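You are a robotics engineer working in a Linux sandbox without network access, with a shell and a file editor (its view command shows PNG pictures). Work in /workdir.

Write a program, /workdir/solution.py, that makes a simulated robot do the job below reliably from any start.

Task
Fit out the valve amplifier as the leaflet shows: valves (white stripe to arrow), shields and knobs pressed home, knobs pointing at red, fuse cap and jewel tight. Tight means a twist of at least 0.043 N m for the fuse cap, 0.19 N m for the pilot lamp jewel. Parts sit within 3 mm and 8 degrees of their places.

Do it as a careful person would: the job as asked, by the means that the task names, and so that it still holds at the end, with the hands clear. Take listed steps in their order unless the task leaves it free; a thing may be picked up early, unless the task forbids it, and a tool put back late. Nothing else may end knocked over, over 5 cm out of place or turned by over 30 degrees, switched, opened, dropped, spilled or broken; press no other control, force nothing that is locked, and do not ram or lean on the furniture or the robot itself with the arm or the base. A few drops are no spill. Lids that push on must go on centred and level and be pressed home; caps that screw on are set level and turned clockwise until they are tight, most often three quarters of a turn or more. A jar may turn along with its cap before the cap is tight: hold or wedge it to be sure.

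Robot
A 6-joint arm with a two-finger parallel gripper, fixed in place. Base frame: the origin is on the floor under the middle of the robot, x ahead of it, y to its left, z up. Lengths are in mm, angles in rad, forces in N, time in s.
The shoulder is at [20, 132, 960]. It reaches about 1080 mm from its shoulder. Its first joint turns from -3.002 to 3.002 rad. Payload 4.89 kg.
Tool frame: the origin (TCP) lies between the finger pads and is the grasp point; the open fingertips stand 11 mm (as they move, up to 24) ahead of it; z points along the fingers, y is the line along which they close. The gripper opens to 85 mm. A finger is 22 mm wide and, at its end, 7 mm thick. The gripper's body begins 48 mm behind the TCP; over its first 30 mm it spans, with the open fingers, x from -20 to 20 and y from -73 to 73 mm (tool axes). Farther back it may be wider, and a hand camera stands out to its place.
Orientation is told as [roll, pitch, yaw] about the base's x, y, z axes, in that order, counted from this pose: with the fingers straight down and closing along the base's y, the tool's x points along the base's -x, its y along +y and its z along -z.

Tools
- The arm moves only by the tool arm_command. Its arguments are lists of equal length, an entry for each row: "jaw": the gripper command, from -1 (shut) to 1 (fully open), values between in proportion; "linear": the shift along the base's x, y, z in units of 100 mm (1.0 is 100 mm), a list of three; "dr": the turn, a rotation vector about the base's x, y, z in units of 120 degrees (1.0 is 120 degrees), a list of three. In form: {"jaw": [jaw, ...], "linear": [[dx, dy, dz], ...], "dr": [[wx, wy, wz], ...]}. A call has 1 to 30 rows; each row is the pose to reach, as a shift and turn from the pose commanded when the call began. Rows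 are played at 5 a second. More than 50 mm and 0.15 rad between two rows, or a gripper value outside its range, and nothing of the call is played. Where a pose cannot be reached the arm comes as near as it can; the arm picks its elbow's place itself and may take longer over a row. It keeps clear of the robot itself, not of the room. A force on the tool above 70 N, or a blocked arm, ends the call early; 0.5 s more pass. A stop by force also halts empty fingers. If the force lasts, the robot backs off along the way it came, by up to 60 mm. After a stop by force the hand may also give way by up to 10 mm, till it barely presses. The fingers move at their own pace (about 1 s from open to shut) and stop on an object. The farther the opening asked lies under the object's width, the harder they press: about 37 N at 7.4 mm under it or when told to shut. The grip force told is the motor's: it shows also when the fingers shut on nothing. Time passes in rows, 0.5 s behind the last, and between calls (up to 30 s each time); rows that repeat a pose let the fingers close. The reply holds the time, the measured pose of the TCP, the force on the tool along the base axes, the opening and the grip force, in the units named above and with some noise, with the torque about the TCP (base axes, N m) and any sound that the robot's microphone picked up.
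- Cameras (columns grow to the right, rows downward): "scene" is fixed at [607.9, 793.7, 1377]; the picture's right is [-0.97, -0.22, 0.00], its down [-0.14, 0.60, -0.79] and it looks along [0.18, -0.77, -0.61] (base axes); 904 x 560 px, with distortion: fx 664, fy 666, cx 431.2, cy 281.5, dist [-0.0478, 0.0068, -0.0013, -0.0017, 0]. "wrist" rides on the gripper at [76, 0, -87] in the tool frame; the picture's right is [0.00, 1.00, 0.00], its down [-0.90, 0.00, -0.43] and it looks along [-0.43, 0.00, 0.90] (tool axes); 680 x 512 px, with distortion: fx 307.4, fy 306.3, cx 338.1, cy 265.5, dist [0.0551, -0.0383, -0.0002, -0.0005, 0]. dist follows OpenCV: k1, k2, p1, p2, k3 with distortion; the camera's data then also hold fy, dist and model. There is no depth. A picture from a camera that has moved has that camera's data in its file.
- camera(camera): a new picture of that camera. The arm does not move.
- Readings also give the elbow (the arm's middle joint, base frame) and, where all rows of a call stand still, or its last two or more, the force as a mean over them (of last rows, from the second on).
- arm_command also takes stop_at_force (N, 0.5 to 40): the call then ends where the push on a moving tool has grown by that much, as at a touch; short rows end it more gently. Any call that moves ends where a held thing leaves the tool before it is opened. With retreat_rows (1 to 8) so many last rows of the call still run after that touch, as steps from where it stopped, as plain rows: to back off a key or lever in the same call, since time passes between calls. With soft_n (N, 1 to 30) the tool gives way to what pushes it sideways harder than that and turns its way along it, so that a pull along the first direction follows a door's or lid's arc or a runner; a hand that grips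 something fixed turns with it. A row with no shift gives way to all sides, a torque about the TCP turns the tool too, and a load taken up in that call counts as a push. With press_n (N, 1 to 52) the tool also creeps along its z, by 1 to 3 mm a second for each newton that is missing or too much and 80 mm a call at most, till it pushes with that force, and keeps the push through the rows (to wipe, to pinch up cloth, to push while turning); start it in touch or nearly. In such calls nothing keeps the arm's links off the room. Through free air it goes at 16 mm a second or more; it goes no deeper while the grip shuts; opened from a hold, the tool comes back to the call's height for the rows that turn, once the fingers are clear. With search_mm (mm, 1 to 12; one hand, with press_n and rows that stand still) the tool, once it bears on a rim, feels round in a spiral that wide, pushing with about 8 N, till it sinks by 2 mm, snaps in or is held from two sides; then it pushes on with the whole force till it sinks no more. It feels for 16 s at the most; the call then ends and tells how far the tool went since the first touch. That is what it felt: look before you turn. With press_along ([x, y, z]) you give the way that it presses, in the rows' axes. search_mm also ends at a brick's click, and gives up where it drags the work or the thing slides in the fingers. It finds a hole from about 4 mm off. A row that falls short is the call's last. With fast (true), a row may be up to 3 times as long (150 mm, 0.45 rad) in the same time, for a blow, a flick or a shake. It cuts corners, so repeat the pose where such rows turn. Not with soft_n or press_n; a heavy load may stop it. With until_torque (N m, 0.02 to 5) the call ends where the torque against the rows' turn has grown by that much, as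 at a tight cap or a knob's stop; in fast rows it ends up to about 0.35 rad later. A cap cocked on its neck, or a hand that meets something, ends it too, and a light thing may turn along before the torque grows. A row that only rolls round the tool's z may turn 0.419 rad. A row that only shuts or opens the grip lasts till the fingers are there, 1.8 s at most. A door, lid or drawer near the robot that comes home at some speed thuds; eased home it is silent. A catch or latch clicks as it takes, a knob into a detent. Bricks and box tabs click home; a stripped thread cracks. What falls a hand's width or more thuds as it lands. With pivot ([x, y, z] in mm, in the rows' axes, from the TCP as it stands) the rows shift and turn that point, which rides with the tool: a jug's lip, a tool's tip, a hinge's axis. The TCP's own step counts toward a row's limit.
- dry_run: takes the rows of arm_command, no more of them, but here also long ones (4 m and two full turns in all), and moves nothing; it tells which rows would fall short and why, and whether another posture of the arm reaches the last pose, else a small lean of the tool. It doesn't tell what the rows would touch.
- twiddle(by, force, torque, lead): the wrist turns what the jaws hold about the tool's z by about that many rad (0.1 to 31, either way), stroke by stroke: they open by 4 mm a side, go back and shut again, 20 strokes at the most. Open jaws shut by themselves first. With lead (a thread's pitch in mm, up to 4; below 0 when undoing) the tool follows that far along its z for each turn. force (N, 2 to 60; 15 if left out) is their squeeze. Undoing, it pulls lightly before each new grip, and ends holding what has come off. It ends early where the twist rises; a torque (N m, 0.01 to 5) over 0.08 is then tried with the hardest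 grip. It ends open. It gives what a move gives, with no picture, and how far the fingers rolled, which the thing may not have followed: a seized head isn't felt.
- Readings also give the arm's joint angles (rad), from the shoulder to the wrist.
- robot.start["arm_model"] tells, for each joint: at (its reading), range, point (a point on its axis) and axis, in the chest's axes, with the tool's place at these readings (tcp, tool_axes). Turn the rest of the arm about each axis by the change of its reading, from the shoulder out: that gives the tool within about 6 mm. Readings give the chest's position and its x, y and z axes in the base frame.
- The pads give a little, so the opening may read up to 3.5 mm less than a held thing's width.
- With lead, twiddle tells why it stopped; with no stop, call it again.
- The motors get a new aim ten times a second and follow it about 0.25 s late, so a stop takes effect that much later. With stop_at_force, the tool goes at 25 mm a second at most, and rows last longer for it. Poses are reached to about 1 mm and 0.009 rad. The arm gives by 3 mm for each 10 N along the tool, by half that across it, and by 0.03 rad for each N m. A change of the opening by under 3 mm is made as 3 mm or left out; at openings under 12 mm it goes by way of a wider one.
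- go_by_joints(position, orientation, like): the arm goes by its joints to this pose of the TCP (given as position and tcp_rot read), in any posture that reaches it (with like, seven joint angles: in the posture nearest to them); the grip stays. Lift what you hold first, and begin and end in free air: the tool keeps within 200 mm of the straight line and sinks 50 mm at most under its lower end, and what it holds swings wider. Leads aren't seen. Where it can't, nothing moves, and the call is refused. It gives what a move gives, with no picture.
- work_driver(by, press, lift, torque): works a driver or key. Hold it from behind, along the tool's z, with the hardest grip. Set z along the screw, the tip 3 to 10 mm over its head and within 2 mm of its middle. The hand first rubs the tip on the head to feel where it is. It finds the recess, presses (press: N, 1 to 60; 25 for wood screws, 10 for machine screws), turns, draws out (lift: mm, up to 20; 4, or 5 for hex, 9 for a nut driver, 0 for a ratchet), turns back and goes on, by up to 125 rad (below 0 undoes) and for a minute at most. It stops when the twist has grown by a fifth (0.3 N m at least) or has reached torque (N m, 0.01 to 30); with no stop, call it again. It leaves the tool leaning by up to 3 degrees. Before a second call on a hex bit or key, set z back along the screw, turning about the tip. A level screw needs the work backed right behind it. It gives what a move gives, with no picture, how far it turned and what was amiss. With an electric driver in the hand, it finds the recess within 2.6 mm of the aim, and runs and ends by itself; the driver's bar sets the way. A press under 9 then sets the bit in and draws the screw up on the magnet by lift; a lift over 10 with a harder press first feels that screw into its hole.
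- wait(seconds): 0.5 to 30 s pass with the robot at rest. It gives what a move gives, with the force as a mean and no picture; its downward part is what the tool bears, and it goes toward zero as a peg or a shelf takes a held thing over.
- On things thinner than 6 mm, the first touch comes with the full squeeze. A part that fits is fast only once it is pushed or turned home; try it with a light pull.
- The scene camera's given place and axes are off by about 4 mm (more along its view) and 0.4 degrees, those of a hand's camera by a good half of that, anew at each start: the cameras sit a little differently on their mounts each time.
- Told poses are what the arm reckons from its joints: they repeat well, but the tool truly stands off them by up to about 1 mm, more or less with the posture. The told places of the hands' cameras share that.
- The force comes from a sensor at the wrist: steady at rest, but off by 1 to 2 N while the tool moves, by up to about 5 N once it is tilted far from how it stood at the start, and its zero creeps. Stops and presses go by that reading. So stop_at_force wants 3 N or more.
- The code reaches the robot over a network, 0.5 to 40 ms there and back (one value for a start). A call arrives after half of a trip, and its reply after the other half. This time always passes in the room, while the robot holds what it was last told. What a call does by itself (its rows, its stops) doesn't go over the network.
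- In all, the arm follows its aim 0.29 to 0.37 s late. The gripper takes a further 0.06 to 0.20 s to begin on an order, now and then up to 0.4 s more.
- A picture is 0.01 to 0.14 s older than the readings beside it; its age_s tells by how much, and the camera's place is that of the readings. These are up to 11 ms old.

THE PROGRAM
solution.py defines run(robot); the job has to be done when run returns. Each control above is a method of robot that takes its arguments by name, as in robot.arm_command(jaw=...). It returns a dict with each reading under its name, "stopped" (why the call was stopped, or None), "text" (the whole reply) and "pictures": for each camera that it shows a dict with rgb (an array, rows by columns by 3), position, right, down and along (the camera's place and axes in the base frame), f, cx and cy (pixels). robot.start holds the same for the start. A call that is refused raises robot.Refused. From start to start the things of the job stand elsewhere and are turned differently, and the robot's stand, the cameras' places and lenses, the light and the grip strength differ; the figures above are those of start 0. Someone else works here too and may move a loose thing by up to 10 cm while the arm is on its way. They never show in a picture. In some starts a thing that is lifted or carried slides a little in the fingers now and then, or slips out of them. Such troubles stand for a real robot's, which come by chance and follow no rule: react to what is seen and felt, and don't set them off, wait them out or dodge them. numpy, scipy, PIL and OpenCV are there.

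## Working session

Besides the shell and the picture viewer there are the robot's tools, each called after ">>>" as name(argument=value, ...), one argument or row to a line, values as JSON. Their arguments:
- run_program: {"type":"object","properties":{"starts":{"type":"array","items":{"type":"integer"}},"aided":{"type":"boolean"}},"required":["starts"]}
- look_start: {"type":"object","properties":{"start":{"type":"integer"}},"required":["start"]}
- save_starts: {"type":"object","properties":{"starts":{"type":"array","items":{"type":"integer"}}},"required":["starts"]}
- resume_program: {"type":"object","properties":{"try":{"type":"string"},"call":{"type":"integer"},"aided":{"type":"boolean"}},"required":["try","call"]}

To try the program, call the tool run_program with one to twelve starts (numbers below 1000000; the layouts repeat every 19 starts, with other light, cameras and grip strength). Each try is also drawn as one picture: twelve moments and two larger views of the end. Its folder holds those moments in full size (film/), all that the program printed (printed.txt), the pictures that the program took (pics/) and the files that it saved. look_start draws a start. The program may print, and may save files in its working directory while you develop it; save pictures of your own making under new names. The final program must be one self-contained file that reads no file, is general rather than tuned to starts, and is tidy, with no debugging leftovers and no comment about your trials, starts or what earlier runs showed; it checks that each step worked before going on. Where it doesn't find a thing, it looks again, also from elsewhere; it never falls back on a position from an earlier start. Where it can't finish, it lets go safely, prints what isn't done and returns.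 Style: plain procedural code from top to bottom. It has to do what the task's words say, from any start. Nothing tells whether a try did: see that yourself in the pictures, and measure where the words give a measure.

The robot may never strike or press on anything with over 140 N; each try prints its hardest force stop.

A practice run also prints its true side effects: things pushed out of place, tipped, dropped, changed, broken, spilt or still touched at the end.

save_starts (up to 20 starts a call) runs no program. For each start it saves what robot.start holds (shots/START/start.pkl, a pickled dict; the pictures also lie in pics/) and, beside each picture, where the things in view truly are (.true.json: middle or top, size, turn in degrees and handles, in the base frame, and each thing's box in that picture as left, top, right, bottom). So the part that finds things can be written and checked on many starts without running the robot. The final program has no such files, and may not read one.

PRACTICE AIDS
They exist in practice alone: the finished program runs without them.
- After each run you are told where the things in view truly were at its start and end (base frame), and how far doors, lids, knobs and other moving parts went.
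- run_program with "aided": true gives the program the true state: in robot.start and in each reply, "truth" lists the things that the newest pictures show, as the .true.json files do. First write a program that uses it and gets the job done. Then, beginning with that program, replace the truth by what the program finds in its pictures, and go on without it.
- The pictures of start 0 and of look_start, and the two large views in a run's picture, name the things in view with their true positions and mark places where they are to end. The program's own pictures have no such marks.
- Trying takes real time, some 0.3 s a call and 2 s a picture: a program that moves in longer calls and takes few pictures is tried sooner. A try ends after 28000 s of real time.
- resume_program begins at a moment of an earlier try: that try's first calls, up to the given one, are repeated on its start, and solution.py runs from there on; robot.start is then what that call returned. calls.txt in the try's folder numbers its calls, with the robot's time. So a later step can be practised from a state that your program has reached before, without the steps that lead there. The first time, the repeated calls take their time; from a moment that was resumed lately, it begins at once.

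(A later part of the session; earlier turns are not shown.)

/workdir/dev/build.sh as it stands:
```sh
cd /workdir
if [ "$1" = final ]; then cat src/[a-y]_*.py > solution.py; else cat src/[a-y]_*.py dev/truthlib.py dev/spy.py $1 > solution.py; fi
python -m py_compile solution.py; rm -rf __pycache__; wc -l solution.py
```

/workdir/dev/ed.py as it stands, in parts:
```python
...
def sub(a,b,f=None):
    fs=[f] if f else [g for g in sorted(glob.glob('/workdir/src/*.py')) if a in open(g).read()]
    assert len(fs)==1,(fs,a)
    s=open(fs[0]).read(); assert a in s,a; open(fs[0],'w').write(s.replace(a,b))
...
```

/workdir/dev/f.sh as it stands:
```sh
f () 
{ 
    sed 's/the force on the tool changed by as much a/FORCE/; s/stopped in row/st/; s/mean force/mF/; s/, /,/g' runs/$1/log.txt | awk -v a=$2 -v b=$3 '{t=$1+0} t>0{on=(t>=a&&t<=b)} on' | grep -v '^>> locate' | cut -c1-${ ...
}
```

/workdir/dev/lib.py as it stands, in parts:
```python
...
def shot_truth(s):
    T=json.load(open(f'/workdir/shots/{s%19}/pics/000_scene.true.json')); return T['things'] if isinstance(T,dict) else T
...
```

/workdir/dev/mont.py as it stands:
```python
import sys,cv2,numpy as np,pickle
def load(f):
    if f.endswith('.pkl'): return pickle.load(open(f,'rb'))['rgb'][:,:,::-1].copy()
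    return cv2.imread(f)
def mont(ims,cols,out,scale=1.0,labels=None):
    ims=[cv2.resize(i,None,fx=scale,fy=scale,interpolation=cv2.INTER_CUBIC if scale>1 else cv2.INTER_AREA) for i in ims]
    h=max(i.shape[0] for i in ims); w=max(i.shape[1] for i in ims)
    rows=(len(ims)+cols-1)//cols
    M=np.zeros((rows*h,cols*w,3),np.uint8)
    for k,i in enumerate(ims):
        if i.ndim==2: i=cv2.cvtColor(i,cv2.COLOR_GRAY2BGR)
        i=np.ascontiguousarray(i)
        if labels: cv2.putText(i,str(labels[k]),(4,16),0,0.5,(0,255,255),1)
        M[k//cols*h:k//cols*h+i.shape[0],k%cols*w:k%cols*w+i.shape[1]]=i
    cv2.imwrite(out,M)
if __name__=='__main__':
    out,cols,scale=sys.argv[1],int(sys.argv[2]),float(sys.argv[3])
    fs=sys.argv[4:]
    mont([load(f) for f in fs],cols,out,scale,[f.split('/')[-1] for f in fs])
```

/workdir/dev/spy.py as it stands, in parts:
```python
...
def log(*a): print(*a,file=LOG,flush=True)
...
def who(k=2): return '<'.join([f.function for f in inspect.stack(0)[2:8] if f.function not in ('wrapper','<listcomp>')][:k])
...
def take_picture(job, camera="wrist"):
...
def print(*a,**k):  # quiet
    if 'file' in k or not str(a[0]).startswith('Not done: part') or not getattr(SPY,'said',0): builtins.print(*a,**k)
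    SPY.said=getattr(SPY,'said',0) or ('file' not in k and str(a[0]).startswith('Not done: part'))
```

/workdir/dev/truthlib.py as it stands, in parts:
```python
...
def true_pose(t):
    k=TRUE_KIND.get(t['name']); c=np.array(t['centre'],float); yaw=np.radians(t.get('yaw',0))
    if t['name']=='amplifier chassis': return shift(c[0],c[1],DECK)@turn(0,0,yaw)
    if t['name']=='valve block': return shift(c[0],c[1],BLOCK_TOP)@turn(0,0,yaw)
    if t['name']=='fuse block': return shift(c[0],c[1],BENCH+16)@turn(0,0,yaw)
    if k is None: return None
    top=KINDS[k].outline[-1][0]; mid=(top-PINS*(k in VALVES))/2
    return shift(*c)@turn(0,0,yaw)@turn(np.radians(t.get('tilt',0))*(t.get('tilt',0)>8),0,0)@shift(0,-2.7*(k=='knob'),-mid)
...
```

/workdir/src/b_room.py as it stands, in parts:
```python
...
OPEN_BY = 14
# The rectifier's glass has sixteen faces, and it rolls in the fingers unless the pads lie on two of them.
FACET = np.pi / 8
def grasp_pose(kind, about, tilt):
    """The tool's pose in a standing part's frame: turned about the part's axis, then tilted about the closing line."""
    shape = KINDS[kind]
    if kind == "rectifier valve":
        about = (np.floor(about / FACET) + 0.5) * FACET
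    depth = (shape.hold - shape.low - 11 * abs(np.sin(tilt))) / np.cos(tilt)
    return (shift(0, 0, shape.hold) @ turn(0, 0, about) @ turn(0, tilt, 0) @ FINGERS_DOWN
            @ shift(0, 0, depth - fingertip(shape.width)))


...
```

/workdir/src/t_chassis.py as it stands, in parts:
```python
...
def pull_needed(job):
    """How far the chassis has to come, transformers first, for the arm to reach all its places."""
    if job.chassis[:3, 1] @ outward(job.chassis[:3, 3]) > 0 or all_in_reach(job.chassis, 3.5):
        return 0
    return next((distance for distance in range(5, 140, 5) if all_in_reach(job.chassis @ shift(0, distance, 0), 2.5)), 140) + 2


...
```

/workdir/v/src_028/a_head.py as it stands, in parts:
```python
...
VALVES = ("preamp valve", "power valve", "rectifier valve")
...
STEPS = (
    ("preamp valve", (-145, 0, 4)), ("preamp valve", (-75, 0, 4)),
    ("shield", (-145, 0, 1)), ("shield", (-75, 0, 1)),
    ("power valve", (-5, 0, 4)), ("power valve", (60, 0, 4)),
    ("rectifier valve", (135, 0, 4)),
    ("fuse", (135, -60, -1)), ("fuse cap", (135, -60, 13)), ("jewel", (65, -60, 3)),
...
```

```bash
cd /workdir && cat dev/ed.py && cat > dev/e19.py <<'E'
from ed import *
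sub('''# The rectifier's glass has sixteen faces, and it rolls in the fingers unless the pads lie on two of them.''',
    '''# A valve's glass has sixteen faces, and it readily rolls in the fingers unless the pads lie on two of them.''')
sub('''    if kind == "rectifier valve":
        about = (np.floor''','''    if kind in VALVES:
        about = (np.floor''')
E
cd dev && python3 e19.py && cat > pairs.py <<'E'


_set_fingers, _press_home, _carry_out = set_fingers, press_home, carry_out
def grip(job): return take_picture(job)
def seated(job): return take_picture(job)
def set_fingers(job, width):
    _set_fingers(job, width)
    if width == 0 and who(2) == 'take<fit' and STEPS[len(job.fitted)][0] in VALVES:
        log('GRIPPIC', SPY.n); grip(job)
def press_home(job, goal):
    if job.held.kind in VALVES: log('SEATPIC', SPY.n); seated(job)
    r = _press_home(job, goal)
    if job.held.kind in VALVES: log('HOMEPIC', SPY.n); seated(job)
    return r
def carry_out(job, kind, place):
    return len(job.fitted) < 7 and _carry_out(job, kind, place)
def push_chassis_back(job, home): return True
E
sed -i 's/    log(r\[.t.\],who(),len(poses)/    log(r["t"],who(),len(poses)/' spy.py; cd .. && sh dev/build.sh dev/pairs.py; cat > dev/t66.py <<'E'
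from lib import *
import lib
for s in range(19):
    job=Record(chassis=true_pose([t for t in shot_truth(s) if t['name']=='amplifier chassis'][0]))
    print(s,pull_needed(job),end='; ',flush=True)
E
cd dev; OMP_NUM_THREADS=1 python3 t66.py; echo; grep -h "NOTE pull" ../runs/02[3-7]*/log.txt | sort | uniq -c; for d in ../runs/02[3-7]*; do s=${d##*start}; p=$(grep -h "NOTE pull" $d/log.txt 2>/dev/null); [ -n "$p" ] && echo -n "$((s%19)):${p##* } "; done
```

```text
import glob
def sub(a,b,f=None):
    fs=[f] if f else [g for g in sorted(glob.glob('/workdir/src/*.py')) if a in open(g).read()]
    assert len(fs)==1,(fs,a)
    s=open(fs[0]).read(); assert a in s,a; open(fs[0],'w').write(s.replace(a,b))
def fn(name,new):
    """replace a whole top-level function"""
    import re
    for g in sorted(glob.glob('/workdir/src/*.py')):
        s=open(g).read(); m=re.search(r'^def %s\(.*?(?=^\S|\Z)'%name,s,re.S|re.M)
        if m: open(g,'w').write(s[:m.start()]+(new.strip('\n')+'\n\n\n' if new else '')+s[m.end():]); return
    raise KeyError(name)
1857 solution.py
0 0; 1 0; 2 0; 3 0; 4 0; 5 0; 6 0; 7 32; 8 0; 9 0; 10 67; 11 112; 12 0; 13 0; 14 12; 15 0; 16 0; 17 0; 18 0; 
      1 NOTE pull 117
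      1 NOTE pull 37
7:37 11:117 
```

>>> run_program(
  starts=[119,120,121,126,128,33,38,43,57,76,78,45],
  aided=true,
)

```text
start 119: the program ran to its end; ended at 708 s after 328 calls; force stops 0; side effects: none; picture: runs/032_start119/film.png
truly, at the start (base frame, mm): amplifier chassis middle [843.0, -137.0, 801.0], turned 81.0 degrees; mains fuse middle [600.0, -222.0, 760.0], turned -85.0 degrees; preamp valve middle [662.0, 30.0, 781.0], turned -65.0 degrees; preamp valve middle [662.0, -150.0, 781.0], turned -125.0 degrees; valve shield middle [676.0, -270.0, 773.0], turned -61.0 degrees; valve shield middle [685.0, -379.0, 773.0], turned 81.0 degrees; power valve middle [823.0, 145.0, 755.0], turned -173.0 degrees; power valve middle [662.0, -90.0, 790.0], turned -50.0 degrees; rectifier valve middle [662.0, -30.0, 797.0], turned -115.0 degrees; fuse cap middle [617.0, -288.0, 748.0], turned -70.0 degrees; pilot lamp jewel middle [592.0, -359.0, 748.0], turned 111.0 degrees; pointer knob middle [688.0, 173.0, 748.0], turned -4.0 degrees; pointer knob middle [593.0, 69.0, 748.0], turned 49.0 degrees; pointer knob middle [589.0, -94.0, 748.0], turned 5.0 degrees
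truly, at the end (base frame, mm): amplifier chassis middle [843.0, -137.0, 801.0], turned 81.0 degrees; mains fuse middle [600.0, -222.0, 760.0], turned -85.0 degrees; preamp valve middle [822.0, -281.0, 821.0], turned 79.0 degrees; preamp valve middle [833.0, -211.0, 821.0], turned 81.0 degrees; valve shield middle [832.0, -211.0, 829.0], turned -119.0 degrees; valve shield middle [821.0, -281.0, 829.0], turned 101.0 degrees; power valve middle [852.0, -78.0, 830.0], turned 82.0 degrees; power valve middle [843.0, -142.0, 830.0], turned 80.0 degrees; rectifier valve middle [864.0, -4.0, 837.0], turned 83.0 degrees; fuse cap middle [617.0, -288.0, 748.0], turned -70.0 degrees; pilot lamp jewel middle [592.0, -359.0, 748.0], turned 111.0 degrees; pointer knob middle [688.0, 173.0, 748.0], turned -4.0 degrees; pointer knob middle [593.0, 69.0, 748.0], turned 49.0 degrees; pointer knob middle [589.0, -94.0, 748.0], turned 5.0 degrees; valve block middle [662.0, -30.0, 750.0], turned -90.0 degrees; fuse block middle [600.0, -222.0, 748.0], turned -85.0 degrees
Not done: part 8 of 13, a fuse.
aside; gone power valve [  -3.4    5.4  -14.5 -101.4   91. ] 484.4; survey; aside; inhand rectifier valve [3.1 0.6 0.3 2.  0. ] 675.6; inhand rectifier valve [ 3.2  0.9  0.4  1.  -0. ] 691.8 | cpu 64

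start 120: the program ran to its end; ended at 575 s after 290 calls; force stops 0; side effects: none; picture: runs/032_start120/film.png
truly, at the start (base frame, mm): amplifier chassis middle [927.0, 247.0, 801.0], turned -88.0 degrees; mains fuse middle [624.0, 211.0, 760.0], turned -88.0 degrees; preamp valve middle [712.0, 380.0, 781.0], turned -65.0 degrees; preamp valve middle [712.0, 200.0, 781.0], turned -125.0 degrees; valve shield middle [661.0, 84.0, 773.0], turned 115.0 degrees; valve shield middle [735.0, 99.0, 773.0], turned -177.0 degrees; power valve middle [783.0, 304.0, 755.0], turned -151.0 degrees; power valve middle [712.0, 260.0, 790.0], turned -50.0 degrees; rectifier valve middle [712.0, 320.0, 797.0], turned -115.0 degrees; fuse cap middle [618.0, 21.0, 748.0], turned -16.0 degrees; pilot lamp jewel middle [684.0, 139.0, 748.0], turned -113.0 degrees; pointer knob middle [783.0, 542.0, 748.0], turned 44.0 degrees; pointer knob middle [652.0, 468.0, 748.0], turned 21.0 degrees; pointer knob middle [639.0, 392.0, 748.0], turned -36.0 degrees; fuse block middle [624.0, 211.0, 748.0], turned -88.0 degrees; valve block middle [712.0, 320.0, 750.0], turned -90.0 degrees
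truly, at the end (base frame, mm): amplifier chassis middle [927.0, 247.0, 801.0], turned -88.0 degrees; mains fuse middle [624.0, 211.0, 760.0], turned -88.0 degrees; preamp valve middle [923.0, 392.0, 821.0], turned -88.0 degrees; preamp valve middle [924.0, 322.0, 821.0], turned -87.0 degrees; valve shield middle [924.0, 322.0, 829.0], turned 157.0 degrees; valve shield middle [922.0, 392.0, 829.0], turned -156.0 degrees; power valve middle [929.0, 187.0, 830.0], turned -91.0 degrees; power valve middle [927.0, 252.0, 830.0], turned -87.0 degrees; rectifier valve middle [931.0, 112.0, 837.0], turned -88.0 degrees; fuse cap middle [618.0, 21.0, 748.0], turned -16.0 degrees; pilot lamp jewel middle [684.0, 139.0, 748.0], turned -113.0 degrees; pointer knob middle [783.0, 542.0, 748.0], turned 44.0 degrees; pointer knob middle [652.0, 468.0, 748.0], turned 21.0 degrees; pointer knob middle [639.0, 392.0, 748.0], turned -36.0 degrees; fuse block middle [624.0, 211.0, 748.0], turned -88.0 degrees; valve block middle [712.0, 320.0, 750.0], turned -90.0 degrees
Not done: part 8 of 13, a fuse.
aside; aside | cpu 54

start 121: the program ran to its end; ended at 1092 s after 498 calls; force stops 0; side effects: none; picture: runs/032_start121/film.png
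truly, at the start (base frame, mm): amplifier chassis middle [918.0, 264.0, 801.0], turned 95.0 degrees; mains fuse middle [696.0, 181.0, 760.0], turned -83.0 degrees; preamp valve middle [762.0, 330.0, 781.0], turned -65.0 degrees; preamp valve middle [762.0, 150.0, 781.0], turned -125.0 degrees; valve shield middle [759.0, 50.0, 773.0], turned 117.0 degrees; valve shield middle [915.0, -33.0, 773.0], turned 89.0 degrees; power valve middle [669.0, 475.0, 755.0], turned 5.0 degrees; power valve middle [762.0, 210.0, 790.0], turned -50.0 degrees; rectifier valve middle [762.0, 270.0, 797.0], turned -115.0 degrees; fuse cap middle [710.0, 119.0, 748.0], turned -86.0 degrees; pilot lamp jewel middle [706.0, -37.0, 748.0], turned 55.0 degrees; pointer knob middle [767.0, 465.0, 748.0], turned 132.0 degrees; pointer knob middle [674.0, 376.0, 748.0], turned -147.0 degrees; pointer knob middle [678.0, 323.0, 748.0], turned -2.0 degrees
truly, at the end (base frame, mm): amplifier chassis middle [881.0, 259.0, 801.0], turned 94.0 degrees; mains fuse middle [696.0, 181.0, 760.0], turned -83.0 degrees; preamp valve middle [886.0, 184.0, 821.0], turned 94.0 degrees; preamp valve middle [891.0, 114.0, 821.0], turned 99.0 degrees; valve shield middle [890.0, 114.0, 829.0], turned 118.0 degrees; valve shield middle [886.0, 184.0, 829.0], turned -136.0 degrees; power valve middle [877.0, 318.0, 830.0], turned 96.0 degrees; power valve middle [881.0, 254.0, 830.0], turned 92.0 degrees; rectifier valve middle [873.0, 393.0, 838.0], turned 97.0 degrees; fuse cap middle [781.0, -63.0, 748.0], turned -101.0 degrees; pilot lamp jewel middle [706.0, -37.0, 748.0], turned 55.0 degrees; pointer knob middle [767.0, 465.0, 748.0], turned 132.0 degrees; pointer knob middle [674.0, 376.0, 748.0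], turned -147.0 degrees; pointer knob middle [725.0, -147.0, 748.0], turned 95.0 degrees; fuse block middle [696.0, 181.0, 748.0], turned -83.0 degrees; valve block middle [756.0, 270.0, 750.0], turned -88.0 degrees
Not done: part 8 of 13, a fuse.
pull 37; aside; aside; survey; inhand preamp valve [ 1.4  2.6 -0.6  5.5  1.6] 320.3; inhand preamp valve [1.1 2.4 0.3 6.6 2.6] 329.0; inhand preamp valve [1.7 2.7 0.  6.5 1.4] 339.5; aside; 491.7 travel<carry stopped in row 6: the held thing left the tool; the commanded pose is now the measured one; FAIL shield 494; survey; aside; FAIL power  771; inhand power valve [-1.9  3.9 -1.2 -1.1  0.7] 798.8; inhand power valve [-2.3  4.  -1.7 -1.7  0.1] 8 | cpu 123

start 126: the program ran to its end; ended at 848 s after 378 calls; force stops 0; side effects: none; picture: runs/032_start126/film.png
truly, at the start (base frame, mm): amplifier chassis middle [794.0, 271.0, 801.0], turned 87.0 degrees; mains fuse middle [522.0, 211.0, 760.0], turned -90.0 degrees; preamp valve middle [615.0, 406.0, 781.0], turned -67.0 degrees; preamp valve middle [663.0, 203.0, 765.0], turned -99.0 degrees; valve shield middle [658.0, 19.0, 773.0], turned -91.0 degrees; valve shield middle [547.0, -9.0, 773.0], turned -167.0 degrees; power valve middle [619.0, 554.0, 755.0], turned 171.0 degrees; power valve middle [611.0, 286.0, 790.0], turned -52.0 degrees; rectifier valve middle [671.0, 343.0, 782.0], turned -26.0 degrees; fuse cap middle [528.0, 152.0, 748.0], turned -58.0 degrees; pilot lamp jewel middle [583.0, 119.0, 748.0], turned 158.0 degrees; pointer knob middle [560.0, 539.0, 748.0], turned -44.0 degrees; pointer knob middle [531.0, 390.0, 748.0], turned -118.0 degrees; pointer knob middle [547.0, 297.0, 748.0], turned -32.0 degrees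; fuse block middle [522.0, 211.0, 748.0], turned -90.0 degrees; valve block middle [613.0, 346.0, 750.0], turned -92.0 degrees
truly, at the end (base frame, mm): amplifier chassis middle [794.0, 271.0, 801.0], turned 87.0 degrees; mains fuse middle [522.0, 211.0, 760.0], turned -90.0 degrees; preamp valve middle [788.0, 126.0, 821.0], turned 88.0 degrees; preamp valve middle [791.0, 196.0, 821.0], turned 88.0 degrees; valve shield middle [787.0, 126.0, 829.0], turned -80.0 degrees; valve shield middle [790.0, 196.0, 829.0], turned -71.0 degrees; power valve middle [797.0, 331.0, 830.0], turned 89.0 degrees; power valve middle [794.0, 266.0, 830.0], turned 88.0 degrees; rectifier valve middle [800.0, 405.0, 837.0], turned 88.0 degrees; fuse cap middle [528.0, 152.0, 748.0], turned -58.0 degrees; pilot lamp jewel middle [583.0, 119.0, 748.0], turned 158.0 degrees; pointer knob middle [560.0, 539.0, 748.0], turned -44.0 degrees; pointer knob middle [531.0, 390.0, 748.0], turned -118.0 degrees; pointer knob middle [547.0, 297.0, 748.0], turned -32.0 degrees; valve block middle [608.0, 346.0, 750.0], turned -90.0 degrees; fuse block middle [522.0, 211.0, 748.0], turned -90.0 degrees
Not done: part 8 of 13, a fuse.
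aside; gone preamp valve [ 34.5   3.9 -15.5 -93.3  52. ] 251.9; survey; aside; aside; aside | cpu 75

start 128: the program ran to its end; ended at 820 s after 375 calls; force stops 0; side effects: none; picture: runs/032_start128/film.png
truly, at the start (base frame, mm): amplifier chassis middle [878.0, 291.0, 801.0], turned 94.0 degrees; mains fuse middle [570.0, 263.0, 760.0], turned -92.0 degrees; preamp valve middle [688.0, 379.0, 781.0], turned -76.0 degrees; preamp valve middle [654.0, 202.0, 781.0], turned -136.0 degrees; valve shield middle [738.0, 46.0, 773.0], turned -54.0 degrees; valve shield middle [658.0, 12.0, 773.0], turned -84.0 degrees; power valve middle [764.0, 546.0, 755.0], turned -127.0 degrees; power valve middle [665.0, 261.0, 790.0], turned -61.0 degrees; rectifier valve middle [677.0, 320.0, 797.0], turned -126.0 degrees; fuse cap middle [575.0, 179.0, 748.0], turned -68.0 degrees; pilot lamp jewel middle [572.0, 105.0, 748.0], turned -68.0 degrees; pointer knob middle [650.0, 553.0, 748.0], turned -109.0 degrees; pointer knob middle [574.0, 464.0, 748.0], turned 151.0 degrees; pointer knob middle [582.0, 359.0, 748.0], turned 141.0 degrees; fuse block middle [570.0, 263.0, 748.0], turned -92.0 degrees; valve block middle [677.0, 320.0, 750.0], turned -101.0 degrees
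truly, at the end (base frame, mm): amplifier chassis middle [866.0, 289.0, 801.0], turned 94.0 degrees; mains fuse middle [567.0, 263.0, 760.0], turned -96.0 degrees; preamp valve middle [876.0, 144.0, 821.0], turned 93.0 degrees; preamp valve middle [872.0, 214.0, 821.0], turned 96.0 degrees; valve shield middle [871.0, 214.0, 829.0], turned 39.0 degrees; valve shield middle [875.0, 144.0, 829.0], turned -69.0 degrees; power valve middle [863.0, 348.0, 830.0], turned 96.0 degrees; power valve middle [867.0, 284.0, 830.0], turned 94.0 degrees; rectifier valve middle [859.0, 423.0, 837.0], turned 95.0 degrees; fuse cap middle [575.0, 179.0, 748.0], turned -68.0 degrees; pilot lamp jewel middle [572.0, 105.0, 748.0], turned -68.0 degrees; pointer knob middle [650.0, 553.0, 748.0], turned -109.0 degrees; pointer knob middle [574.0, 464.0, 748.0], turned 151.0 degrees; pointer knob middle [582.0, 359.0, 748.0], turned 141.0 degrees; fuse block middle [567.0, 264.0, 748.0], turned -97.0 degrees; valve block middle [677.0, 320.0, 750.0], turned -101.0 degrees
Not done: part 8 of 13, a fuse.
pull 12; survey; inhand preamp valve [ 2.5  2.4  0.3  0.4 -0.2] 217.1; inhand preamp valve [ 2.9  2.1  0.4 -0.6 -0.4] 233.4; inhand preamp valve [ 2.7  2.3  1.1 -0.6 -1.8] 238.8; inhand preamp valve [ 1.9  1.5 -3.7  2.7  1.8] 292.6; inhand preamp valve [ 1.7  1.6 -3.7  2.6 -1.1] 308.5; inhand preamp valve [ 2.   1.7 -3.3  2.6 -1.3] 313.9; inhand power valve [3.2 2.7 0.9 0.3 0.6] 487.9; inhand power valve [3.4 2.4 0.7 0.3 0.1] 501.2; inhand power  | cpu 92

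start 33: the program ran to its end; ended at 1045 s after 463 calls; force stops 0; side effects: va knob2 on the floor; picture: runs/032_start33/film.png
truly, at the start (base frame, mm): amplifier chassis middle [878.0, 291.0, 801.0], turned 94.0 degrees; mains fuse middle [570.0, 263.0, 760.0], turned -92.0 degrees; preamp valve middle [688.0, 379.0, 781.0], turned -76.0 degrees; preamp valve middle [654.0, 202.0, 781.0], turned -136.0 degrees; valve shield middle [738.0, 46.0, 773.0], turned -54.0 degrees; valve shield middle [658.0, 12.0, 773.0], turned -84.0 degrees; power valve middle [764.0, 546.0, 755.0], turned -127.0 degrees; power valve middle [665.0, 261.0, 790.0], turned -61.0 degrees; rectifier valve middle [677.0, 320.0, 797.0], turned -126.0 degrees; fuse cap middle [575.0, 179.0, 748.0], turned -68.0 degrees; pilot lamp jewel middle [572.0, 105.0, 748.0], turned -68.0 degrees; pointer knob middle [650.0, 553.0, 748.0], turned -109.0 degrees; pointer knob middle [574.0, 464.0, 748.0], turned 151.0 degrees; pointer knob middle [582.0, 359.0, 748.0], turned 141.0 degrees; fuse block middle [570.0, 263.0, 748.0], turned -92.0 degrees
truly, at the end (base frame, mm): amplifier chassis middle [866.0, 288.0, 801.0], turned 93.0 degrees; mains fuse middle [570.0, 263.0, 760.0], turned -92.0 degrees; preamp valve middle [871.0, 214.0, 821.0], turned 95.0 degrees; valve shield middle [871.0, 214.0, 829.0], turned 66.0 degrees; valve shield middle [875.0, 144.0, 829.0], turned -79.0 degrees; power valve middle [863.0, 348.0, 830.0], turned 97.0 degrees; power valve middle [867.0, 283.0, 830.0], turned 93.0 degrees; rectifier valve middle [859.0, 423.0, 837.0], turned 93.0 degrees; fuse cap middle [575.0, 179.0, 748.0], turned -68.0 degrees; pilot lamp jewel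 middle [572.0, 105.0, 748.0], turned -68.0 degrees; pointer knob middle [650.0, 553.0, 748.0], turned -109.0 degrees; pointer knob middle [574.0, 464.0, 748.0], turned 151.0 degrees; pointer knob middle [275.0, -232.0, 8.0], turned -96.0 degrees; fuse block middle [570.0, 263.0, 748.0], turned -92.0 degrees; valve block middle [677.0, 320.0, 750.0], turned -101.0 degrees
Not done: part 8 of 13, a fuse.
pull 12; survey; 212.3 move<take stopped in row 4: the held thing left the tool; the commanded pose is now the measured one; 213.9 set_fingers<set_fingers heard: thud; FAIL preamp 215; survey; misplaced power valve [791.1 524.4 756.1] t91 err [-2.9  4.3 -0.5 -0.  -0.1]; misplaced knob [583.5 267.2 740. ] t0 err [ -9.1 196.    0.  176.8   0. ]; aside; 566.1 travel<carry heard: thud | stopped in row 7: the held thing left the tool; the commanded po | cpu 138

start 38: the program ran to its end; ended at 534 s after 262 calls; force stops 0; side effects: none; picture: runs/032_start38/film.png
truly, at the start (base frame, mm): amplifier chassis middle [856.0, 202.0, 801.0], turned 87.0 degrees; mains fuse middle [686.0, 50.0, 760.0], turned -84.0 degrees; preamp valve middle [706.0, 303.0, 781.0], turned -66.0 degrees; preamp valve middle [705.0, 123.0, 781.0], turned -126.0 degrees; valve shield middle [794.0, -62.0, 773.0], turned -118.0 degrees; valve shield middle [680.0, -184.0, 773.0], turned -76.0 degrees; power valve middle [707.0, 363.0, 790.0], turned -106.0 degrees; power valve middle [705.0, 183.0, 790.0], turned -51.0 degrees; rectifier valve middle [706.0, 243.0, 797.0], turned -116.0 degrees; fuse cap middle [639.0, 144.0, 748.0], turned -155.0 degrees; pilot lamp jewel middle [618.0, -61.0, 748.0], turned -74.0 degrees; pointer knob middle [640.0, 361.0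, 748.0], turned -46.0 degrees; pointer knob middle [634.0, 288.0, 748.0], turned -139.0 degrees; pointer knob middle [641.0, 206.0, 748.0], turned -16.0 degrees; valve block middle [706.0, 243.0, 750.0], turned -91.0 degrees; fuse block middle [686.0, 50.0, 748.0], turned -84.0 degrees
truly, at the end (base frame, mm): amplifier chassis middle [856.0, 202.0, 801.0], turned 87.0 degrees; mains fuse middle [686.0, 50.0, 760.0], turned -84.0 degrees; valve shield middle [853.0, 127.0, 829.0], turned -15.0 degrees; valve shield middle [850.0, 57.0, 829.0], turned -59.0 degrees; power valve middle [857.0, 197.0, 830.0], turned 89.0 degrees; power valve middle [860.0, 262.0, 830.0], turned 88.0 degrees; rectifier valve middle [864.0, 337.0, 838.0], turned 89.0 degrees; fuse cap middle [639.0, 144.0, 748.0], turned -155.0 degrees; pilot lamp jewel middle [618.0, -61.0, 748.0], turned -74.0 degrees; pointer knob middle [640.0, 361.0, 748.0], turned -46.0 degrees; pointer knob middle [634.0, 288.0, 748.0], turned -139.0 degrees; pointer knob middle [641.0, 206.0, 748.0], turned -16.0 degrees; valve block middle [706.0, 243.0, 750.0], turned -91.0 degrees; fuse block middle [686.0, 50.0, 748.0], turned -84.0 degrees; white patch lead middle [705.0, 550.0, 743.0]
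Not done: part 8 of 13, a fuse.
inhand shield [ 0.3  3.1 -0.3 -0.  -0.2] 317.4; inhand power valve [ 1.8  2.8  0.7  1.7 -0.1] 443.2; inhand power valve [ 1.8  2.8  0.8  0.7 -0.5] 462.9 | cpu 52

start 43: the program ran to its end; ended at 740 s after 341 calls; force stops 0; side effects: none; picture: runs/032_start43/film.png
truly, at the start (base frame, mm): amplifier chassis middle [843.0, -137.0, 801.0], turned 81.0 degrees; mains fuse middle [600.0, -222.0, 760.0], turned -85.0 degrees; preamp valve middle [662.0, 30.0, 781.0], turned -65.0 degrees; preamp valve middle [662.0, -150.0, 781.0], turned -125.0 degrees; valve shield middle [676.0, -270.0, 773.0], turned -61.0 degrees; valve shield middle [685.0, -379.0, 773.0], turned 81.0 degrees; power valve middle [823.0, 145.0, 755.0], turned -173.0 degrees; power valve middle [662.0, -90.0, 790.0], turned -50.0 degrees; rectifier valve middle [662.0, -30.0, 797.0], turned -115.0 degrees; fuse cap middle [617.0, -288.0, 748.0], turned -70.0 degrees; pilot lamp jewel middle [592.0, -359.0, 748.0], turned 111.0 degrees; pointer knob middle [688.0, 173.0, 748.0], turned -4.0 degrees; pointer knob middle [593.0, 69.0, 748.0], turned 49.0 degrees; pointer knob middle [589.0, -94.0, 748.0], turned 5.0 degrees; white patch lead middle [655.0, 300.0, 743.0]; yellow patch lead middle [655.0, 400.0, 743.0]
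truly, at the end (base frame, mm): amplifier chassis middle [843.0, -137.0, 801.0], turned 81.0 degrees; mains fuse middle [600.0, -222.0, 760.0], turned -85.0 degrees; valve shield middle [832.0, -211.0, 829.0], turned -116.0 degrees; valve shield middle [821.0, -281.0, 829.0], turned 104.0 degrees; power valve middle [852.0, -78.0, 830.0], turned 80.0 degrees; power valve middle [843.0, -142.0, 830.0], turned 79.0 degrees; rectifier valve middle [864.0, -4.0, 837.0], turned 82.0 degrees; fuse cap middle [617.0, -288.0, 748.0], turned -70.0 degrees; pilot lamp jewel middle [592.0, -359.0, 748.0], turned 111.0 degrees; pointer knob middle [688.0, 173.0, 748.0], turned -4.0 degrees; pointer knob middle [593.0, 69.0, 748.0], turned 49.0 degrees; pointer knob middle [589.0, -94.0, 748.0], turned 5.0 degrees; valve block middle [662.0, -30.0, 750.0], turned -90.0 degrees; fuse block middle [600.0, -222.0, 748.0], turned -85.0 degrees
Not done: part 8 of 13, a fuse.
notthere shield [-81.3 -54.7   0.    0.    0. ] 234.1; FAIL shield 234; survey; 488.4 travel<carry stopped in row 5: the held thing left the tool; the commanded pose is now the measured one; aside?; survey; aside; inhand power valve [-2.4  2.5 -1.2 -1.3 -0.2] 637.0 | cpu 88

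start 57: the program ran to its end; ended at 583 s after 282 calls; force stops 0; side effects: none; picture: runs/032_start57/film.png
truly, at the start (base frame, mm): amplifier chassis middle [856.0, 202.0, 801.0], turned 87.0 degrees; mains fuse middle [686.0, 50.0, 760.0], turned -84.0 degrees; preamp valve middle [706.0, 303.0, 781.0], turned -66.0 degrees; preamp valve middle [705.0, 123.0, 781.0], turned -126.0 degrees; valve shield middle [794.0, -62.0, 773.0], turned -118.0 degrees; valve shield middle [680.0, -184.0, 773.0], turned -76.0 degrees; power valve middle [707.0, 363.0, 790.0], turned -106.0 degrees; power valve middle [705.0, 183.0, 790.0], turned -51.0 degrees; rectifier valve middle [706.0, 243.0, 797.0], turned -116.0 degrees; fuse cap middle [639.0, 144.0, 748.0], turned -155.0 degrees; pilot lamp jewel middle [618.0, -61.0, 748.0], turned -74.0 degrees; pointer knob middle [640.0, 361.0, 748.0], turned -46.0 degrees; pointer knob middle [634.0, 288.0, 748.0], turned -139.0 degrees; pointer knob middle [641.0, 206.0, 748.0], turned -16.0 degrees; fuse block middle [686.0, 50.0, 748.0], turned -84.0 degrees; valve block middle [706.0, 243.0, 750.0], turned -91.0 degrees
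truly, at the end (base frame, mm): amplifier chassis middle [856.0, 202.0, 801.0], turned 87.0 degrees; mains fuse middle [686.0, 50.0, 760.0], turned -84.0 degrees; valve shield middle [853.0, 127.0, 829.0], turned -15.0 degrees; valve shield middle [850.0, 57.0, 829.0], turned -59.0 degrees; power valve middle [857.0, 197.0, 830.0], turned 89.0 degrees; power valve middle [860.0, 262.0, 830.0], turned 87.0 degrees; rectifier valve middle [864.0, 336.0, 838.0], turned 89.0 degrees; fuse cap middle [639.0, 144.0, 748.0], turned -155.0 degrees; pilot lamp jewel middle [618.0, -61.0, 748.0], turned -74.0 degrees; pointer knob middle [640.0, 361.0, 748.0], turned -46.0 degrees; pointer knob middle [634.0, 288.0, 748.0], turned -139.0 degrees; pointer knob middle [641.0, 206.0, 748.0], turned -16.0 degrees; valve block middle [706.0, 243.0, 750.0], turned -91.0 degrees; fuse block middle [686.0, 50.0, 748.0], turned -84.0 degrees; white patch lead middle [705.0, 550.0, 743.0]
Not done: part 8 of 13, a fuse.
notthere shield [-52.2 -12.1   0.   -0.    0. ] 292.2; FAIL shield 292; survey; inhand power valve [ 1.3  1.8 -2.1 -0.5 -0. ] 499.6 | cpu 66

start 76: the program ran to its end; ended at 645 s after 305 calls; force stops 0; side effects: none; picture: runs/032_start76/film.png
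truly, at the start (base frame, mm): amplifier chassis middle [856.0, 202.0, 801.0], turned 87.0 degrees; mains fuse middle [686.0, 50.0, 760.0], turned -84.0 degrees; preamp valve middle [706.0, 303.0, 781.0], turned -66.0 degrees; preamp valve middle [705.0, 123.0, 781.0], turned -126.0 degrees; valve shield middle [794.0, -62.0, 773.0], turned -118.0 degrees; valve shield middle [680.0, -184.0, 773.0], turned -76.0 degrees; power valve middle [707.0, 363.0, 790.0], turned -106.0 degrees; power valve middle [705.0, 183.0, 790.0], turned -51.0 degrees; rectifier valve middle [706.0, 243.0, 797.0], turned -116.0 degrees; fuse cap middle [639.0, 144.0, 748.0], turned -155.0 degrees; pilot lamp jewel middle [618.0, -61.0, 748.0], turned -74.0 degrees; pointer knob middle [640.0, 361.0, 748.0], turned -46.0 degrees; pointer knob middle [634.0, 288.0, 748.0], turned -139.0 degrees; pointer knob middle [641.0, 206.0, 748.0], turned -16.0 degrees; valve block middle [706.0, 243.0, 750.0], turned -91.0 degrees
truly, at the end (base frame, mm): amplifier chassis middle [856.0, 202.0, 801.0], turned 87.0 degrees; mains fuse middle [686.0, 50.0, 760.0], turned -84.0 degrees; preamp valve middle [850.0, 57.0, 821.0], turned 88.0 degrees; preamp valve middle [853.0, 127.0, 821.0], turned 88.0 degrees; valve shield middle [853.0, 127.0, 829.0], turned -15.0 degrees; valve shield middle [850.0, 57.0, 829.0], turned -59.0 degrees; power valve middle [857.0, 197.0, 830.0], turned 88.0 degrees; power valve middle [859.0, 262.0, 830.0], turned 88.0 degrees; rectifier valve middle [863.0, 336.0, 838.0], turned 88.0 degrees; fuse cap middle [639.0, 144.0, 748.0], turned -155.0 degrees; pilot lamp jewel middle [618.0, -61.0, 748.0], turned -74.0 degrees; pointer knob middle [640.0, 361.0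, 748.0], turned -46.0 degrees; pointer knob middle [634.0, 288.0, 748.0], turned -139.0 degrees; pointer knob middle [641.0, 206.0, 748.0], turned -16.0 degrees; valve block middle [707.0, 242.0, 750.0], turned -91.0 degrees; fuse block middle [686.0, 50.0, 748.0], turned -84.0 degrees
Not done: part 8 of 13, a fuse.
inhand power valve [ 0.1 -1.1 -2.9  0.4  1.3] 458.3; inhand power valve [-0.2 -1.8 -2.7 -0.6  0.5] 463.6; inhand rectifier valve [-0.2 -0.6  1.1 -0.1  4.8] 546.5; inhand rectifier valve [-0.1 -0.1  1.9 -0.   6.5] 563.5; FAIL rectif 587 | cpu 52

start 78: the program ran to its end; ended at 561 s after 277 calls; force stops 0; side effects: none; picture: runs/032_start78/film.png
truly, at the start (base frame, mm): amplifier chassis middle [902.0, 35.0, 801.0], turned -85.0 degrees; mains fuse middle [619.0, 42.0, 760.0], turned -93.0 degrees; preamp valve middle [703.0, 168.0, 781.0], turned -64.0 degrees; preamp valve middle [706.0, -12.0, 781.0], turned -124.0 degrees; valve shield middle [751.0, -160.0, 773.0], turned -80.0 degrees; valve shield middle [800.0, -226.0, 773.0], turned 25.0 degrees; power valve middle [742.0, 331.0, 755.0], turned 23.0 degrees; power valve middle [705.0, 48.0, 790.0], turned -49.0 degrees; rectifier valve middle [704.0, 108.0, 797.0], turned -114.0 degrees; fuse cap middle [636.0, -102.0, 748.0], turned 26.0 degrees; pilot lamp jewel middle [748.0, -78.0, 748.0], turned -103.0 degrees; pointer knob middle [632.0, 298.0, 748.0], turned 147.0 degrees; pointer knob middle [625.0, 175.0, 748.0], turned -144.0 degrees; pointer knob middle [622.0, 119.0, 748.0], turned -2.0 degrees; fuse block middle [619.0, 42.0, 748.0], turned -93.0 degrees; valve block middle [704.0, 108.0, 750.0], turned -89.0 degrees
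truly, at the end (base frame, mm): amplifier chassis middle [902.0, 35.0, 801.0], turned -85.0 degrees; mains fuse middle [619.0, 42.0, 760.0], turned -93.0 degrees; valve shield middle [895.0, 110.0, 829.0], turned -135.0 degrees; valve shield middle [888.0, 179.0, 829.0], turned 55.0 degrees; power valve middle [908.0, -25.0, 830.0], turned -84.0 degrees; power valve middle [902.0, 40.0, 830.0], turned -85.0 degrees; rectifier valve middle [915.0, -100.0, 837.0], turned -84.0 degrees; fuse cap middle [636.0, -102.0, 748.0], turned 26.0 degrees; pilot lamp jewel middle [748.0, -78.0, 748.0], turned -103.0 degrees; pointer knob middle [632.0, 298.0, 748.0], turned 147.0 degrees; pointer knob middle [625.0, 175.0, 748.0], turned -144.0 degrees; pointer knob middle [622.0, 119.0, 748.0], turned -2.0 degrees; fuse block middle [619.0, 42.0, 748.0], turned -93.0 degrees; valve block middle [704.0, 108.0, 750.0], turned -89.0 degrees
Not done: part 8 of 13, a fuse.
aside | cpu 46

start 45: the program ran to its end; ended at 900 s after 408 calls; force stops 0; side effects: none; picture: runs/032_start45/film.png
truly, at the start (base frame, mm): amplifier chassis middle [918.0, 264.0, 801.0], turned 95.0 degrees; mains fuse middle [696.0, 181.0, 760.0], turned -83.0 degrees; preamp valve middle [762.0, 330.0, 781.0], turned -65.0 degrees; preamp valve middle [762.0, 150.0, 781.0], turned -125.0 degrees; valve shield middle [759.0, 50.0, 773.0], turned 117.0 degrees; valve shield middle [915.0, -33.0, 773.0], turned 89.0 degrees; power valve middle [669.0, 475.0, 755.0], turned 5.0 degrees; power valve middle [762.0, 210.0, 790.0], turned -50.0 degrees; rectifier valve middle [762.0, 270.0, 797.0], turned -115.0 degrees; fuse cap middle [710.0, 119.0, 748.0], turned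 -86.0 degrees; pilot lamp jewel middle [706.0, -37.0, 748.0], turned 55.0 degrees; pointer knob middle [767.0, 465.0, 748.0], turned 132.0 degrees; pointer knob middle [674.0, 376.0, 748.0], turned -147.0 degrees; pointer knob middle [678.0, 323.0, 748.0], turned -2.0 degrees; fuse block middle [696.0, 181.0, 748.0], turned -83.0 degrees; valve block middle [762.0, 270.0, 750.0], turned -90.0 degrees
truly, at the end (base frame, mm): amplifier chassis middle [882.0, 259.0, 801.0], turned 94.0 degrees; mains fuse middle [696.0, 181.0, 760.0], turned -83.0 degrees; preamp valve middle [888.0, 184.0, 821.0], turned 95.0 degrees; valve shield middle [887.0, 184.0, 829.0], turned 47.0 degrees; valve shield middle [892.0, 114.0, 829.0], turned 87.0 degrees; power valve middle [878.0, 318.0, 830.0], turned 95.0 degrees; power valve middle [882.0, 254.0, 830.0], turned 98.0 degrees; rectifier valve middle [874.0, 393.0, 838.0], turned 100.0 degrees; fuse cap middle [822.0, -75.0, 748.0], turned -101.0 degrees; pilot lamp jewel middle [706.0, -37.0, 748.0], turned 55.0 degrees; pointer knob middle [767.0, 465.0, 748.0], turned 132.0 degrees; pointer knob middle [674.0, 376.0, 748.0], turned -147.0 degrees; pointer knob middle [728.0, -146.0, 748.0], turned 96.0 degrees; fuse block middle [696.0, 181.0, 748.0], turned -83.0 degrees; valve block middle [756.0, 270.0, 750.0], turned -88.0 degrees
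Not done: part 8 of 13, a fuse.
pull 37; aside; aside; survey; aside; inhand power valve [ 2.4 -2.8  0.1  2.9 -0.2] 595.9; inhand power valve [ 2.4 -2.1  0.7  2.8  1.7] 612.1; inhand power valve [ 2.7 -2.2  1.   3.   0.3] 622.7; aside; aside; inhand power valve [ 3.6 -2.1 -0.2  1.1 -0. ] 792.0; inhand power valve [ 3.8 -2.1 -0.6  1.  -0.2] 807.1; inhand power valve [ 3.4 -1.9 -0.   1.  -0.3] 812.4; inhand rectifier valve [ 2.1 -2.3 -0.8  3.4 -0.2] 869.5; inhand rectifier valve  | cpu 95
```

```bash
cd /workdir && cp v/solution_028.py solution.py; . dev/f.sh; f 032_start33 200 222 170; grep -n "knob" runs/032_start33/log.txt | cut -c1-110 | head -14; echo; grep -n "put_down\|gone" runs/032_start119/log.txt | cut -c1-150 | head -12; python3 - <<'E'
import pickle,glob
for f in sorted(glob.glob('/workdir/runs/032_start33/s0[2-4]*.pkl'))[5:22]:
    p=pickle.load(open(f,'rb')); print(f[-14:],[ (t['name'][:4],t['centre'],t.get('tilt')) for t in p['truth'] if ('knob' in t['name'] and t['centre'][1]<450) or ('preamp' in t['name'] and t['centre'][0]<680)])
E
```

```text
201.0 travel<look_at 8  [659.8,372.8,879.5] e [-0.3,-0.6,-0.5] 0.004 F [0.0,-0.2,0.0] Tz 0.03 op 75.1 
PIC 30 at
>> find_stripe 0.2s (True,'preamp valve [689.3 380.  760. ] t0 err [ 0.2  0.8  0.5 -1.2 -0. ]')
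205.3 travel<take 12  [689.4,379.9,848.8] e [0.1,-0.1,-0.2] 0.004 F [-0.3,-0.4,-0.1] Tz 0.01 op 42.5 
PIC 31 close
>> still_there 0.1s (True,)
206.6 move<take 2  [689.3,379.9,843.8] e [-0.0,-0.1,-0.2] 0.004 F [-0.1,-0.4,0.0] Tz 0.04 op 42.5 
209.1 take<fit 6 {'stop_at_force': 8} [689.4,379.9,803.6] e [0.1,-0.1,-0.4] 0.004 F [0.1,-0.3,-0.6] Tz 0.01 op 42.5 
210.5 set_fingers<set_fingers 1  [689.5,379.9,803.7] e [0.2,-0.1,-0.3] 0.004 F [0.5,-0.4,-0.1] Tz 0.02 op 27.1 
GRIPPIC 32
PIC 32 wrist
212.3 move<take 4  [689.5,379.9,825.8] e [0.2,-0.1,-0.2] 0.004 F [-0.2,-0.3,-0.8] Tz -0.01 op 0.0 st 4: the held thing left the tool; the commanded pose is now the measur
NOTE 212.3 move<take st 4: the held thing left the tool; the commanded pose is now the measured one
213.9 set_fingers<set_fingers 1  [689.5,379.9,825.7] e [0.0,0.0,-0.1] 0.0 F [-0.2,-0.3,-0.6] Tz -0.01 op 36.7 heard: thud
NOTE 213.9 set_fingers<set_fingers heard: thud
215.2 let_go<put_down 3  [689.2,380.0,868.1] e [-0.2,0.0,-0.2] 0.0 F [-0.3,-0.9,-0.5] Tz -0.03 op 36.7 
NOTE FAIL preamp 215
>> fit 0.3s (None,'cost 0.8 tilt 0')
36:    knob [584.3 361.7 740. ] t0 err [ 0.2  0.2  0.  -1.9  0. ] 0.94
37:    knob [576.8 467.9 740. ] t0 err [-0.7 -0.7  0.  -0.4  0. ] 0.92
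38:    knob [648.6 555.1 740. ] t0 err [-0.3 -0.4  0.  -0.5  0. ] 0.91
90:    knob [584.3 362.1 740. ] t0 err [1.  0.8 0.  1.  0. ] 0.93
91:    knob [576.2 467.8 740. ] t0 err [ 0.6  0.5  0.  -3.3  0. ] 0.93
92:    knob [648.2 555.1 740. ] t0 err [0.8 0.7 0.  1.  0. ] 0.91
159:NOTE misplaced knob [583.5 267.2 740. ] t0 err [ -9.1 196.    0.  176.8   0. ]
170:    knob [648.6 555.1 740. ] t0 err [ 0.4  0.4  0.  -0.5  0. ] 0.91
171:    knob [576.2 467.4 740. ] t0 err [ 0.7  0.6  0.  -0.4  0. ] 0.91
174:    knob [583.5 267.2 740. ] t0 err [ -9.1 196.    0.  176.8   0. ] 0.32
382:NOTE survey knob
390:    knob [576.8 467.9 740. ] t0 err [-0.1  0.1  0.  -1.8  0. ] 0.92
391:    knob [648.6 555.1 740. ] t0 err [ 0.3  0.4  0.  -0.5  0. ] 0.91

274:476.7 feel_into<put_down 12 {'stop_at_force': 5} [649.0, -141.7, 815.2] e [-0.3, 1.0, 3.2] 0.008 F [1.4, 0.7, 2.1] Tz -0.19 op 29.1 stopped in row
276:479.3 let_go<put_down 4  [648.9, -141.8, 869.9] e [-0.1, -0.2, 0.2] 0.0 F [1.1, 1.0, 0.0] Tz -0.24 op 38.7 
282:NOTE gone power valve [  -3.4    5.4  -14.5 -101.4   91. ] 484.4
327:558.9 feel_into<put_down 12 {'stop_at_force': 5} [677.0, 99.3, 809.8] e [-0.0, 0.1, -0.1] 0.006 F [0.7, 2.7, 0.5] Tz 0.32 op 29.1 
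329:561.7 let_go<put_down 4  [677.0, 99.3, 864.2] e [-0.0, 0.1, -0.2] 0.005 F [0.7, 3.1, 0.2] Tz 0.34 op 38.7 
/s025watch.pkl [('prea', [654.0, 202.0, 781.0], 0), ('poin', [582.0, 359.0, 748.0], 0)]
/s026watch.pkl [('prea', [654.0, 202.0, 781.0], 0), ('poin', [582.0, 359.0, 748.0], 0)]
/s027watch.pkl [('prea', [654.0, 202.0, 781.0], 0), ('poin', [582.0, 359.0, 748.0], 0)]
/s028watch.pkl [('prea', [654.0, 202.0, 781.0], 0), ('poin', [582.0, 359.0, 748.0], 0)]
t33/s029at.pkl [('prea', [654.0, 202.0, 781.0], 0), ('poin', [582.0, 359.0, 748.0], 0)]
t33/s030at.pkl [('prea', [654.0, 202.0, 781.0], 0), ('poin', [582.0, 359.0, 748.0], 0)]
/s031close.pkl [('prea', [654.0, 202.0, 781.0], 0), ('poin', [582.0, 359.0, 748.0], 0)]
/s032wrist.pkl [('prea', [654.0, 202.0, 781.0], 0), ('poin', [582.0, 359.0, 748.0], 0)]
/s033watch.pkl [('prea', [631.0, 358.0, 755.0], 93), ('prea', [654.0, 202.0, 781.0], 0), ('poin', [275.0, -232.0, 8.0], 110)]
/s034watch.pkl [('prea', [631.0, 358.0, 755.0], 93), ('prea', [654.0, 202.0, 781.0], 0), ('poin', [275.0, -232.0, 8.0], 110)]
/s035watch.pkl [('prea', [631.0, 358.0, 755.0], 93), ('prea', [654.0, 202.0, 781.0], 0), ('poin', [275.0, -232.0, 8.0], 110)]
/s036watch.pkl [('prea', [631.0, 358.0, 755.0], 93), ('prea', [654.0, 202.0, 781.0], 0), ('poin', [275.0, -232.0, 8.0], 110)]
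s037survey.pkl [('prea', [631.0, 358.0, 755.0], 93), ('prea', [654.0, 202.0, 781.0], 0), ('poin', [275.0, -232.0, 8.0], 110)]
s038survey.pkl [('prea', [631.0, 358.0, 755.0], 93), ('prea', [654.0, 202.0, 781.0], 0), ('poin', [275.0, -232.0, 8.0], 110)]
s039survey.pkl [('prea', [631.0, 358.0, 755.0], 93), ('prea', [654.0, 202.0, 781.0], 0), ('poin', [275.0, -232.0, 8.0], 110)]
s040survey.pkl [('prea', [631.0, 358.0, 755.0], 93), ('prea', [654.0, 202.0, 781.0], 0), ('poin', [275.0, -232.0, 8.0], 110)]
s041survey.pkl [('prea', [631.0, 358.0, 755.0], 93), ('prea', [654.0, 202.0, 781.0], 0), ('poin', [275.0, -232.0, 8.0], 110)]
```

```bash
cd /workdir && . dev/f.sh; f 032_start119 445 486 190; echo; f 032_start126 215 253 190; ls runs/032_start119/film | head -3
```

```text
448.2 travel<look_at 24  [899.5,153.1,845.4] e [-0.0,-0.6,-0.0] 0.004 F [0.2,0.8,0.3] Tz 0.02 op 75.1 
PIC 63 at
>> look_closely 0.8s (True,'power valve [820.1 174.8 756.1] t91 err [ 0.6 -0.3 -0.5  0.  -0.1]')
456.7 travel<take 23  [839.4,123.2,825.9] e [-0.0,-0.4,-0.2] 0.003 F [-0.2,1.3,1.7] Tz 0.07 op 43.9 
PIC 64 close
>> still_there 0.1s (True,)
457.9 move<take 2  [837.9,123.1,820.6] e [-0.7,-0.4,-0.5] 0.003 F [-0.4,1.2,1.4] Tz 0.04 op 43.9 
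460.8 take<relocate 7 {'stop_at_force': 8} [829.2,121.3,770.3] e [-0.5,-1.0,-0.1] 0.003 F [-0.5,0.9,1.0] Tz 0.04 op 43.9 
462.7 set_fingers<set_fingers 1  [829.3,121.3,770.4] e [0.1,0.0,0.1] 0.0 F [-0.4,0.7,1.5] Tz 0.03 op 29.1 
464.2 move<take 4  [829.5,121.3,791.9] e [0.3,0.0,-0.4] 0.0 F [-0.7,1.0,-0.3] Tz 0.01 op 29.1 
472.7 travel<carry 34  [649.2,-142.1,852.0] e [-0.1,0.6,0.0] 0.004 F [1.4,0.3,0.0] Tz -0.17 op 29.1 
473.8 move<feel_into 2  [649.1,-141.9,849.9] e [-0.2,0.8,-0.1] 0.004 F [1.4,-0.1,0.3] Tz -0.13 op 29.1 
476.7 feel_into<put_down 12 {'stop_at_force': 5} [649.0,-141.7,815.2] e [-0.3,1.0,3.2] 0.008 F [1.4,0.7,2.1] Tz -0.19 op 29.1 st 12: FORCEs was asked; the commanded pose now lies on the r
477.8 set_fingers<set_fingers 1  [649.0,-141.6,815.2] e [0.0,0.1,0.0] 0.0 F [1.4,0.4,0.8] Tz -0.16 op 38.7 
479.3 let_go<put_down 4  [648.9,-141.8,869.9] e [-0.1,-0.2,0.2] 0.0 F [1.1,1.0,0.0] Tz -0.24 op 38.7 
>> relocate 1.7s (True,4,True)
NOTE aside
>> set_aside 1.7s None
484.4 travel<look_at 16  [736.7,-168.2,884.3] e [-0.0,0.4,-0.0] 0.006 F [-0.3,0.9,-0.6] Tz 0.01 op 74.9 
PIC 65 at
NOTE gone power valve [  -3.4    5.4  -14.5 -101.4   91. ] 484.4
>> look_closely 0.1s (None,'power valve [ 663.  -150.2  760. ] t0 err [  -3.4    5.4  -14.5 -101.4   91. ]')

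217.2 travel<carry 18  [602.3,398.9,842.1] e [-0.0,-0.2,-0.9] 0.006 F [-1.0,-1.0,-0.5] Tz 0.1 op 27.3 
218.3 move<feel_into 2  [602.2,398.9,840.4] e [-0.1,-0.2,-0.6] 0.006 F [-0.8,-1.0,-1.2] Tz 0.1 op 27.3 
220.7 feel_into<put_down 12 {'stop_at_force': 5} [602.7,398.9,815.7] e [0.4,-0.2,12.7] 0.007 F [-1.4,-1.0,-1.0] Tz 0.08 op 27.3 st 10: FORCEs was asked; the commanded pose now lies on the r
223.0 press<feel_into 8 {'press_n': 7} [602.0,398.7,813.3] e [-0.6,-0.2,-2.4] 0.016 F [-2.2,-2.0,5.9] Tz 0.1 op 27.3 
224.6 press<feel_into 5 {'press_n': 7} [601.4,398.7,812.4] e [-0.4,0.2,-0.9] 0.004 F [-1.8,-1.8,6.9] Tz 0.16 op 27.3 
242.7 press<feel_into 6 {'press_n': 10,'search_mm': 6} [613.6,395.3,789.1] e [12.2,-3.4,-23.3] 0.078 F [0.0,-1.6,0.4] Tz 0.06 op 27.6 the tool went since the first touch: [12.0,-3.2,-23.4] |
244.2 press<feel_into 4 {'press_n': 1} [613.8,395.3,788.9] e [0.0,0.1,-0.2] 0.002 F [-0.2,-1.0,1.6] Tz 0.07 op 27.6 
245.2 set_fingers<set_fingers 1  [613.6,395.3,787.9] e [-0.2,0.0,-1.0] 0.0 F [-0.8,-0.7,-0.6] Tz 0.05 op 37.2 
246.5 let_go<put_down 3  [613.1,396.3,830.7] e [-0.2,0.4,0.3] 0.0 F [-1.2,-0.9,-1.3] Tz 0.06 op 37.2 
>> relocate 2.7s (True,4,True)
NOTE aside
>> set_aside 2.7s None
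251.9 travel<look_at 19  [664.6,465.0,876.5] e [0.0,0.2,0.4] 0.003 F [-0.4,0.1,0.6] Tz 0.0 op 75.1 
PIC 29 at
NOTE gone preamp valve [ 34.5   3.9 -15.5 -93.3  52. ] 251.9
>> look_closely 0.2s (None,'preamp valve [616.2 406.2 760. ] t0 err [ 34.5   3.9 -15.5 -93.3  52. ]')
00_0s.png
01_20s.png
02_72s.png
```

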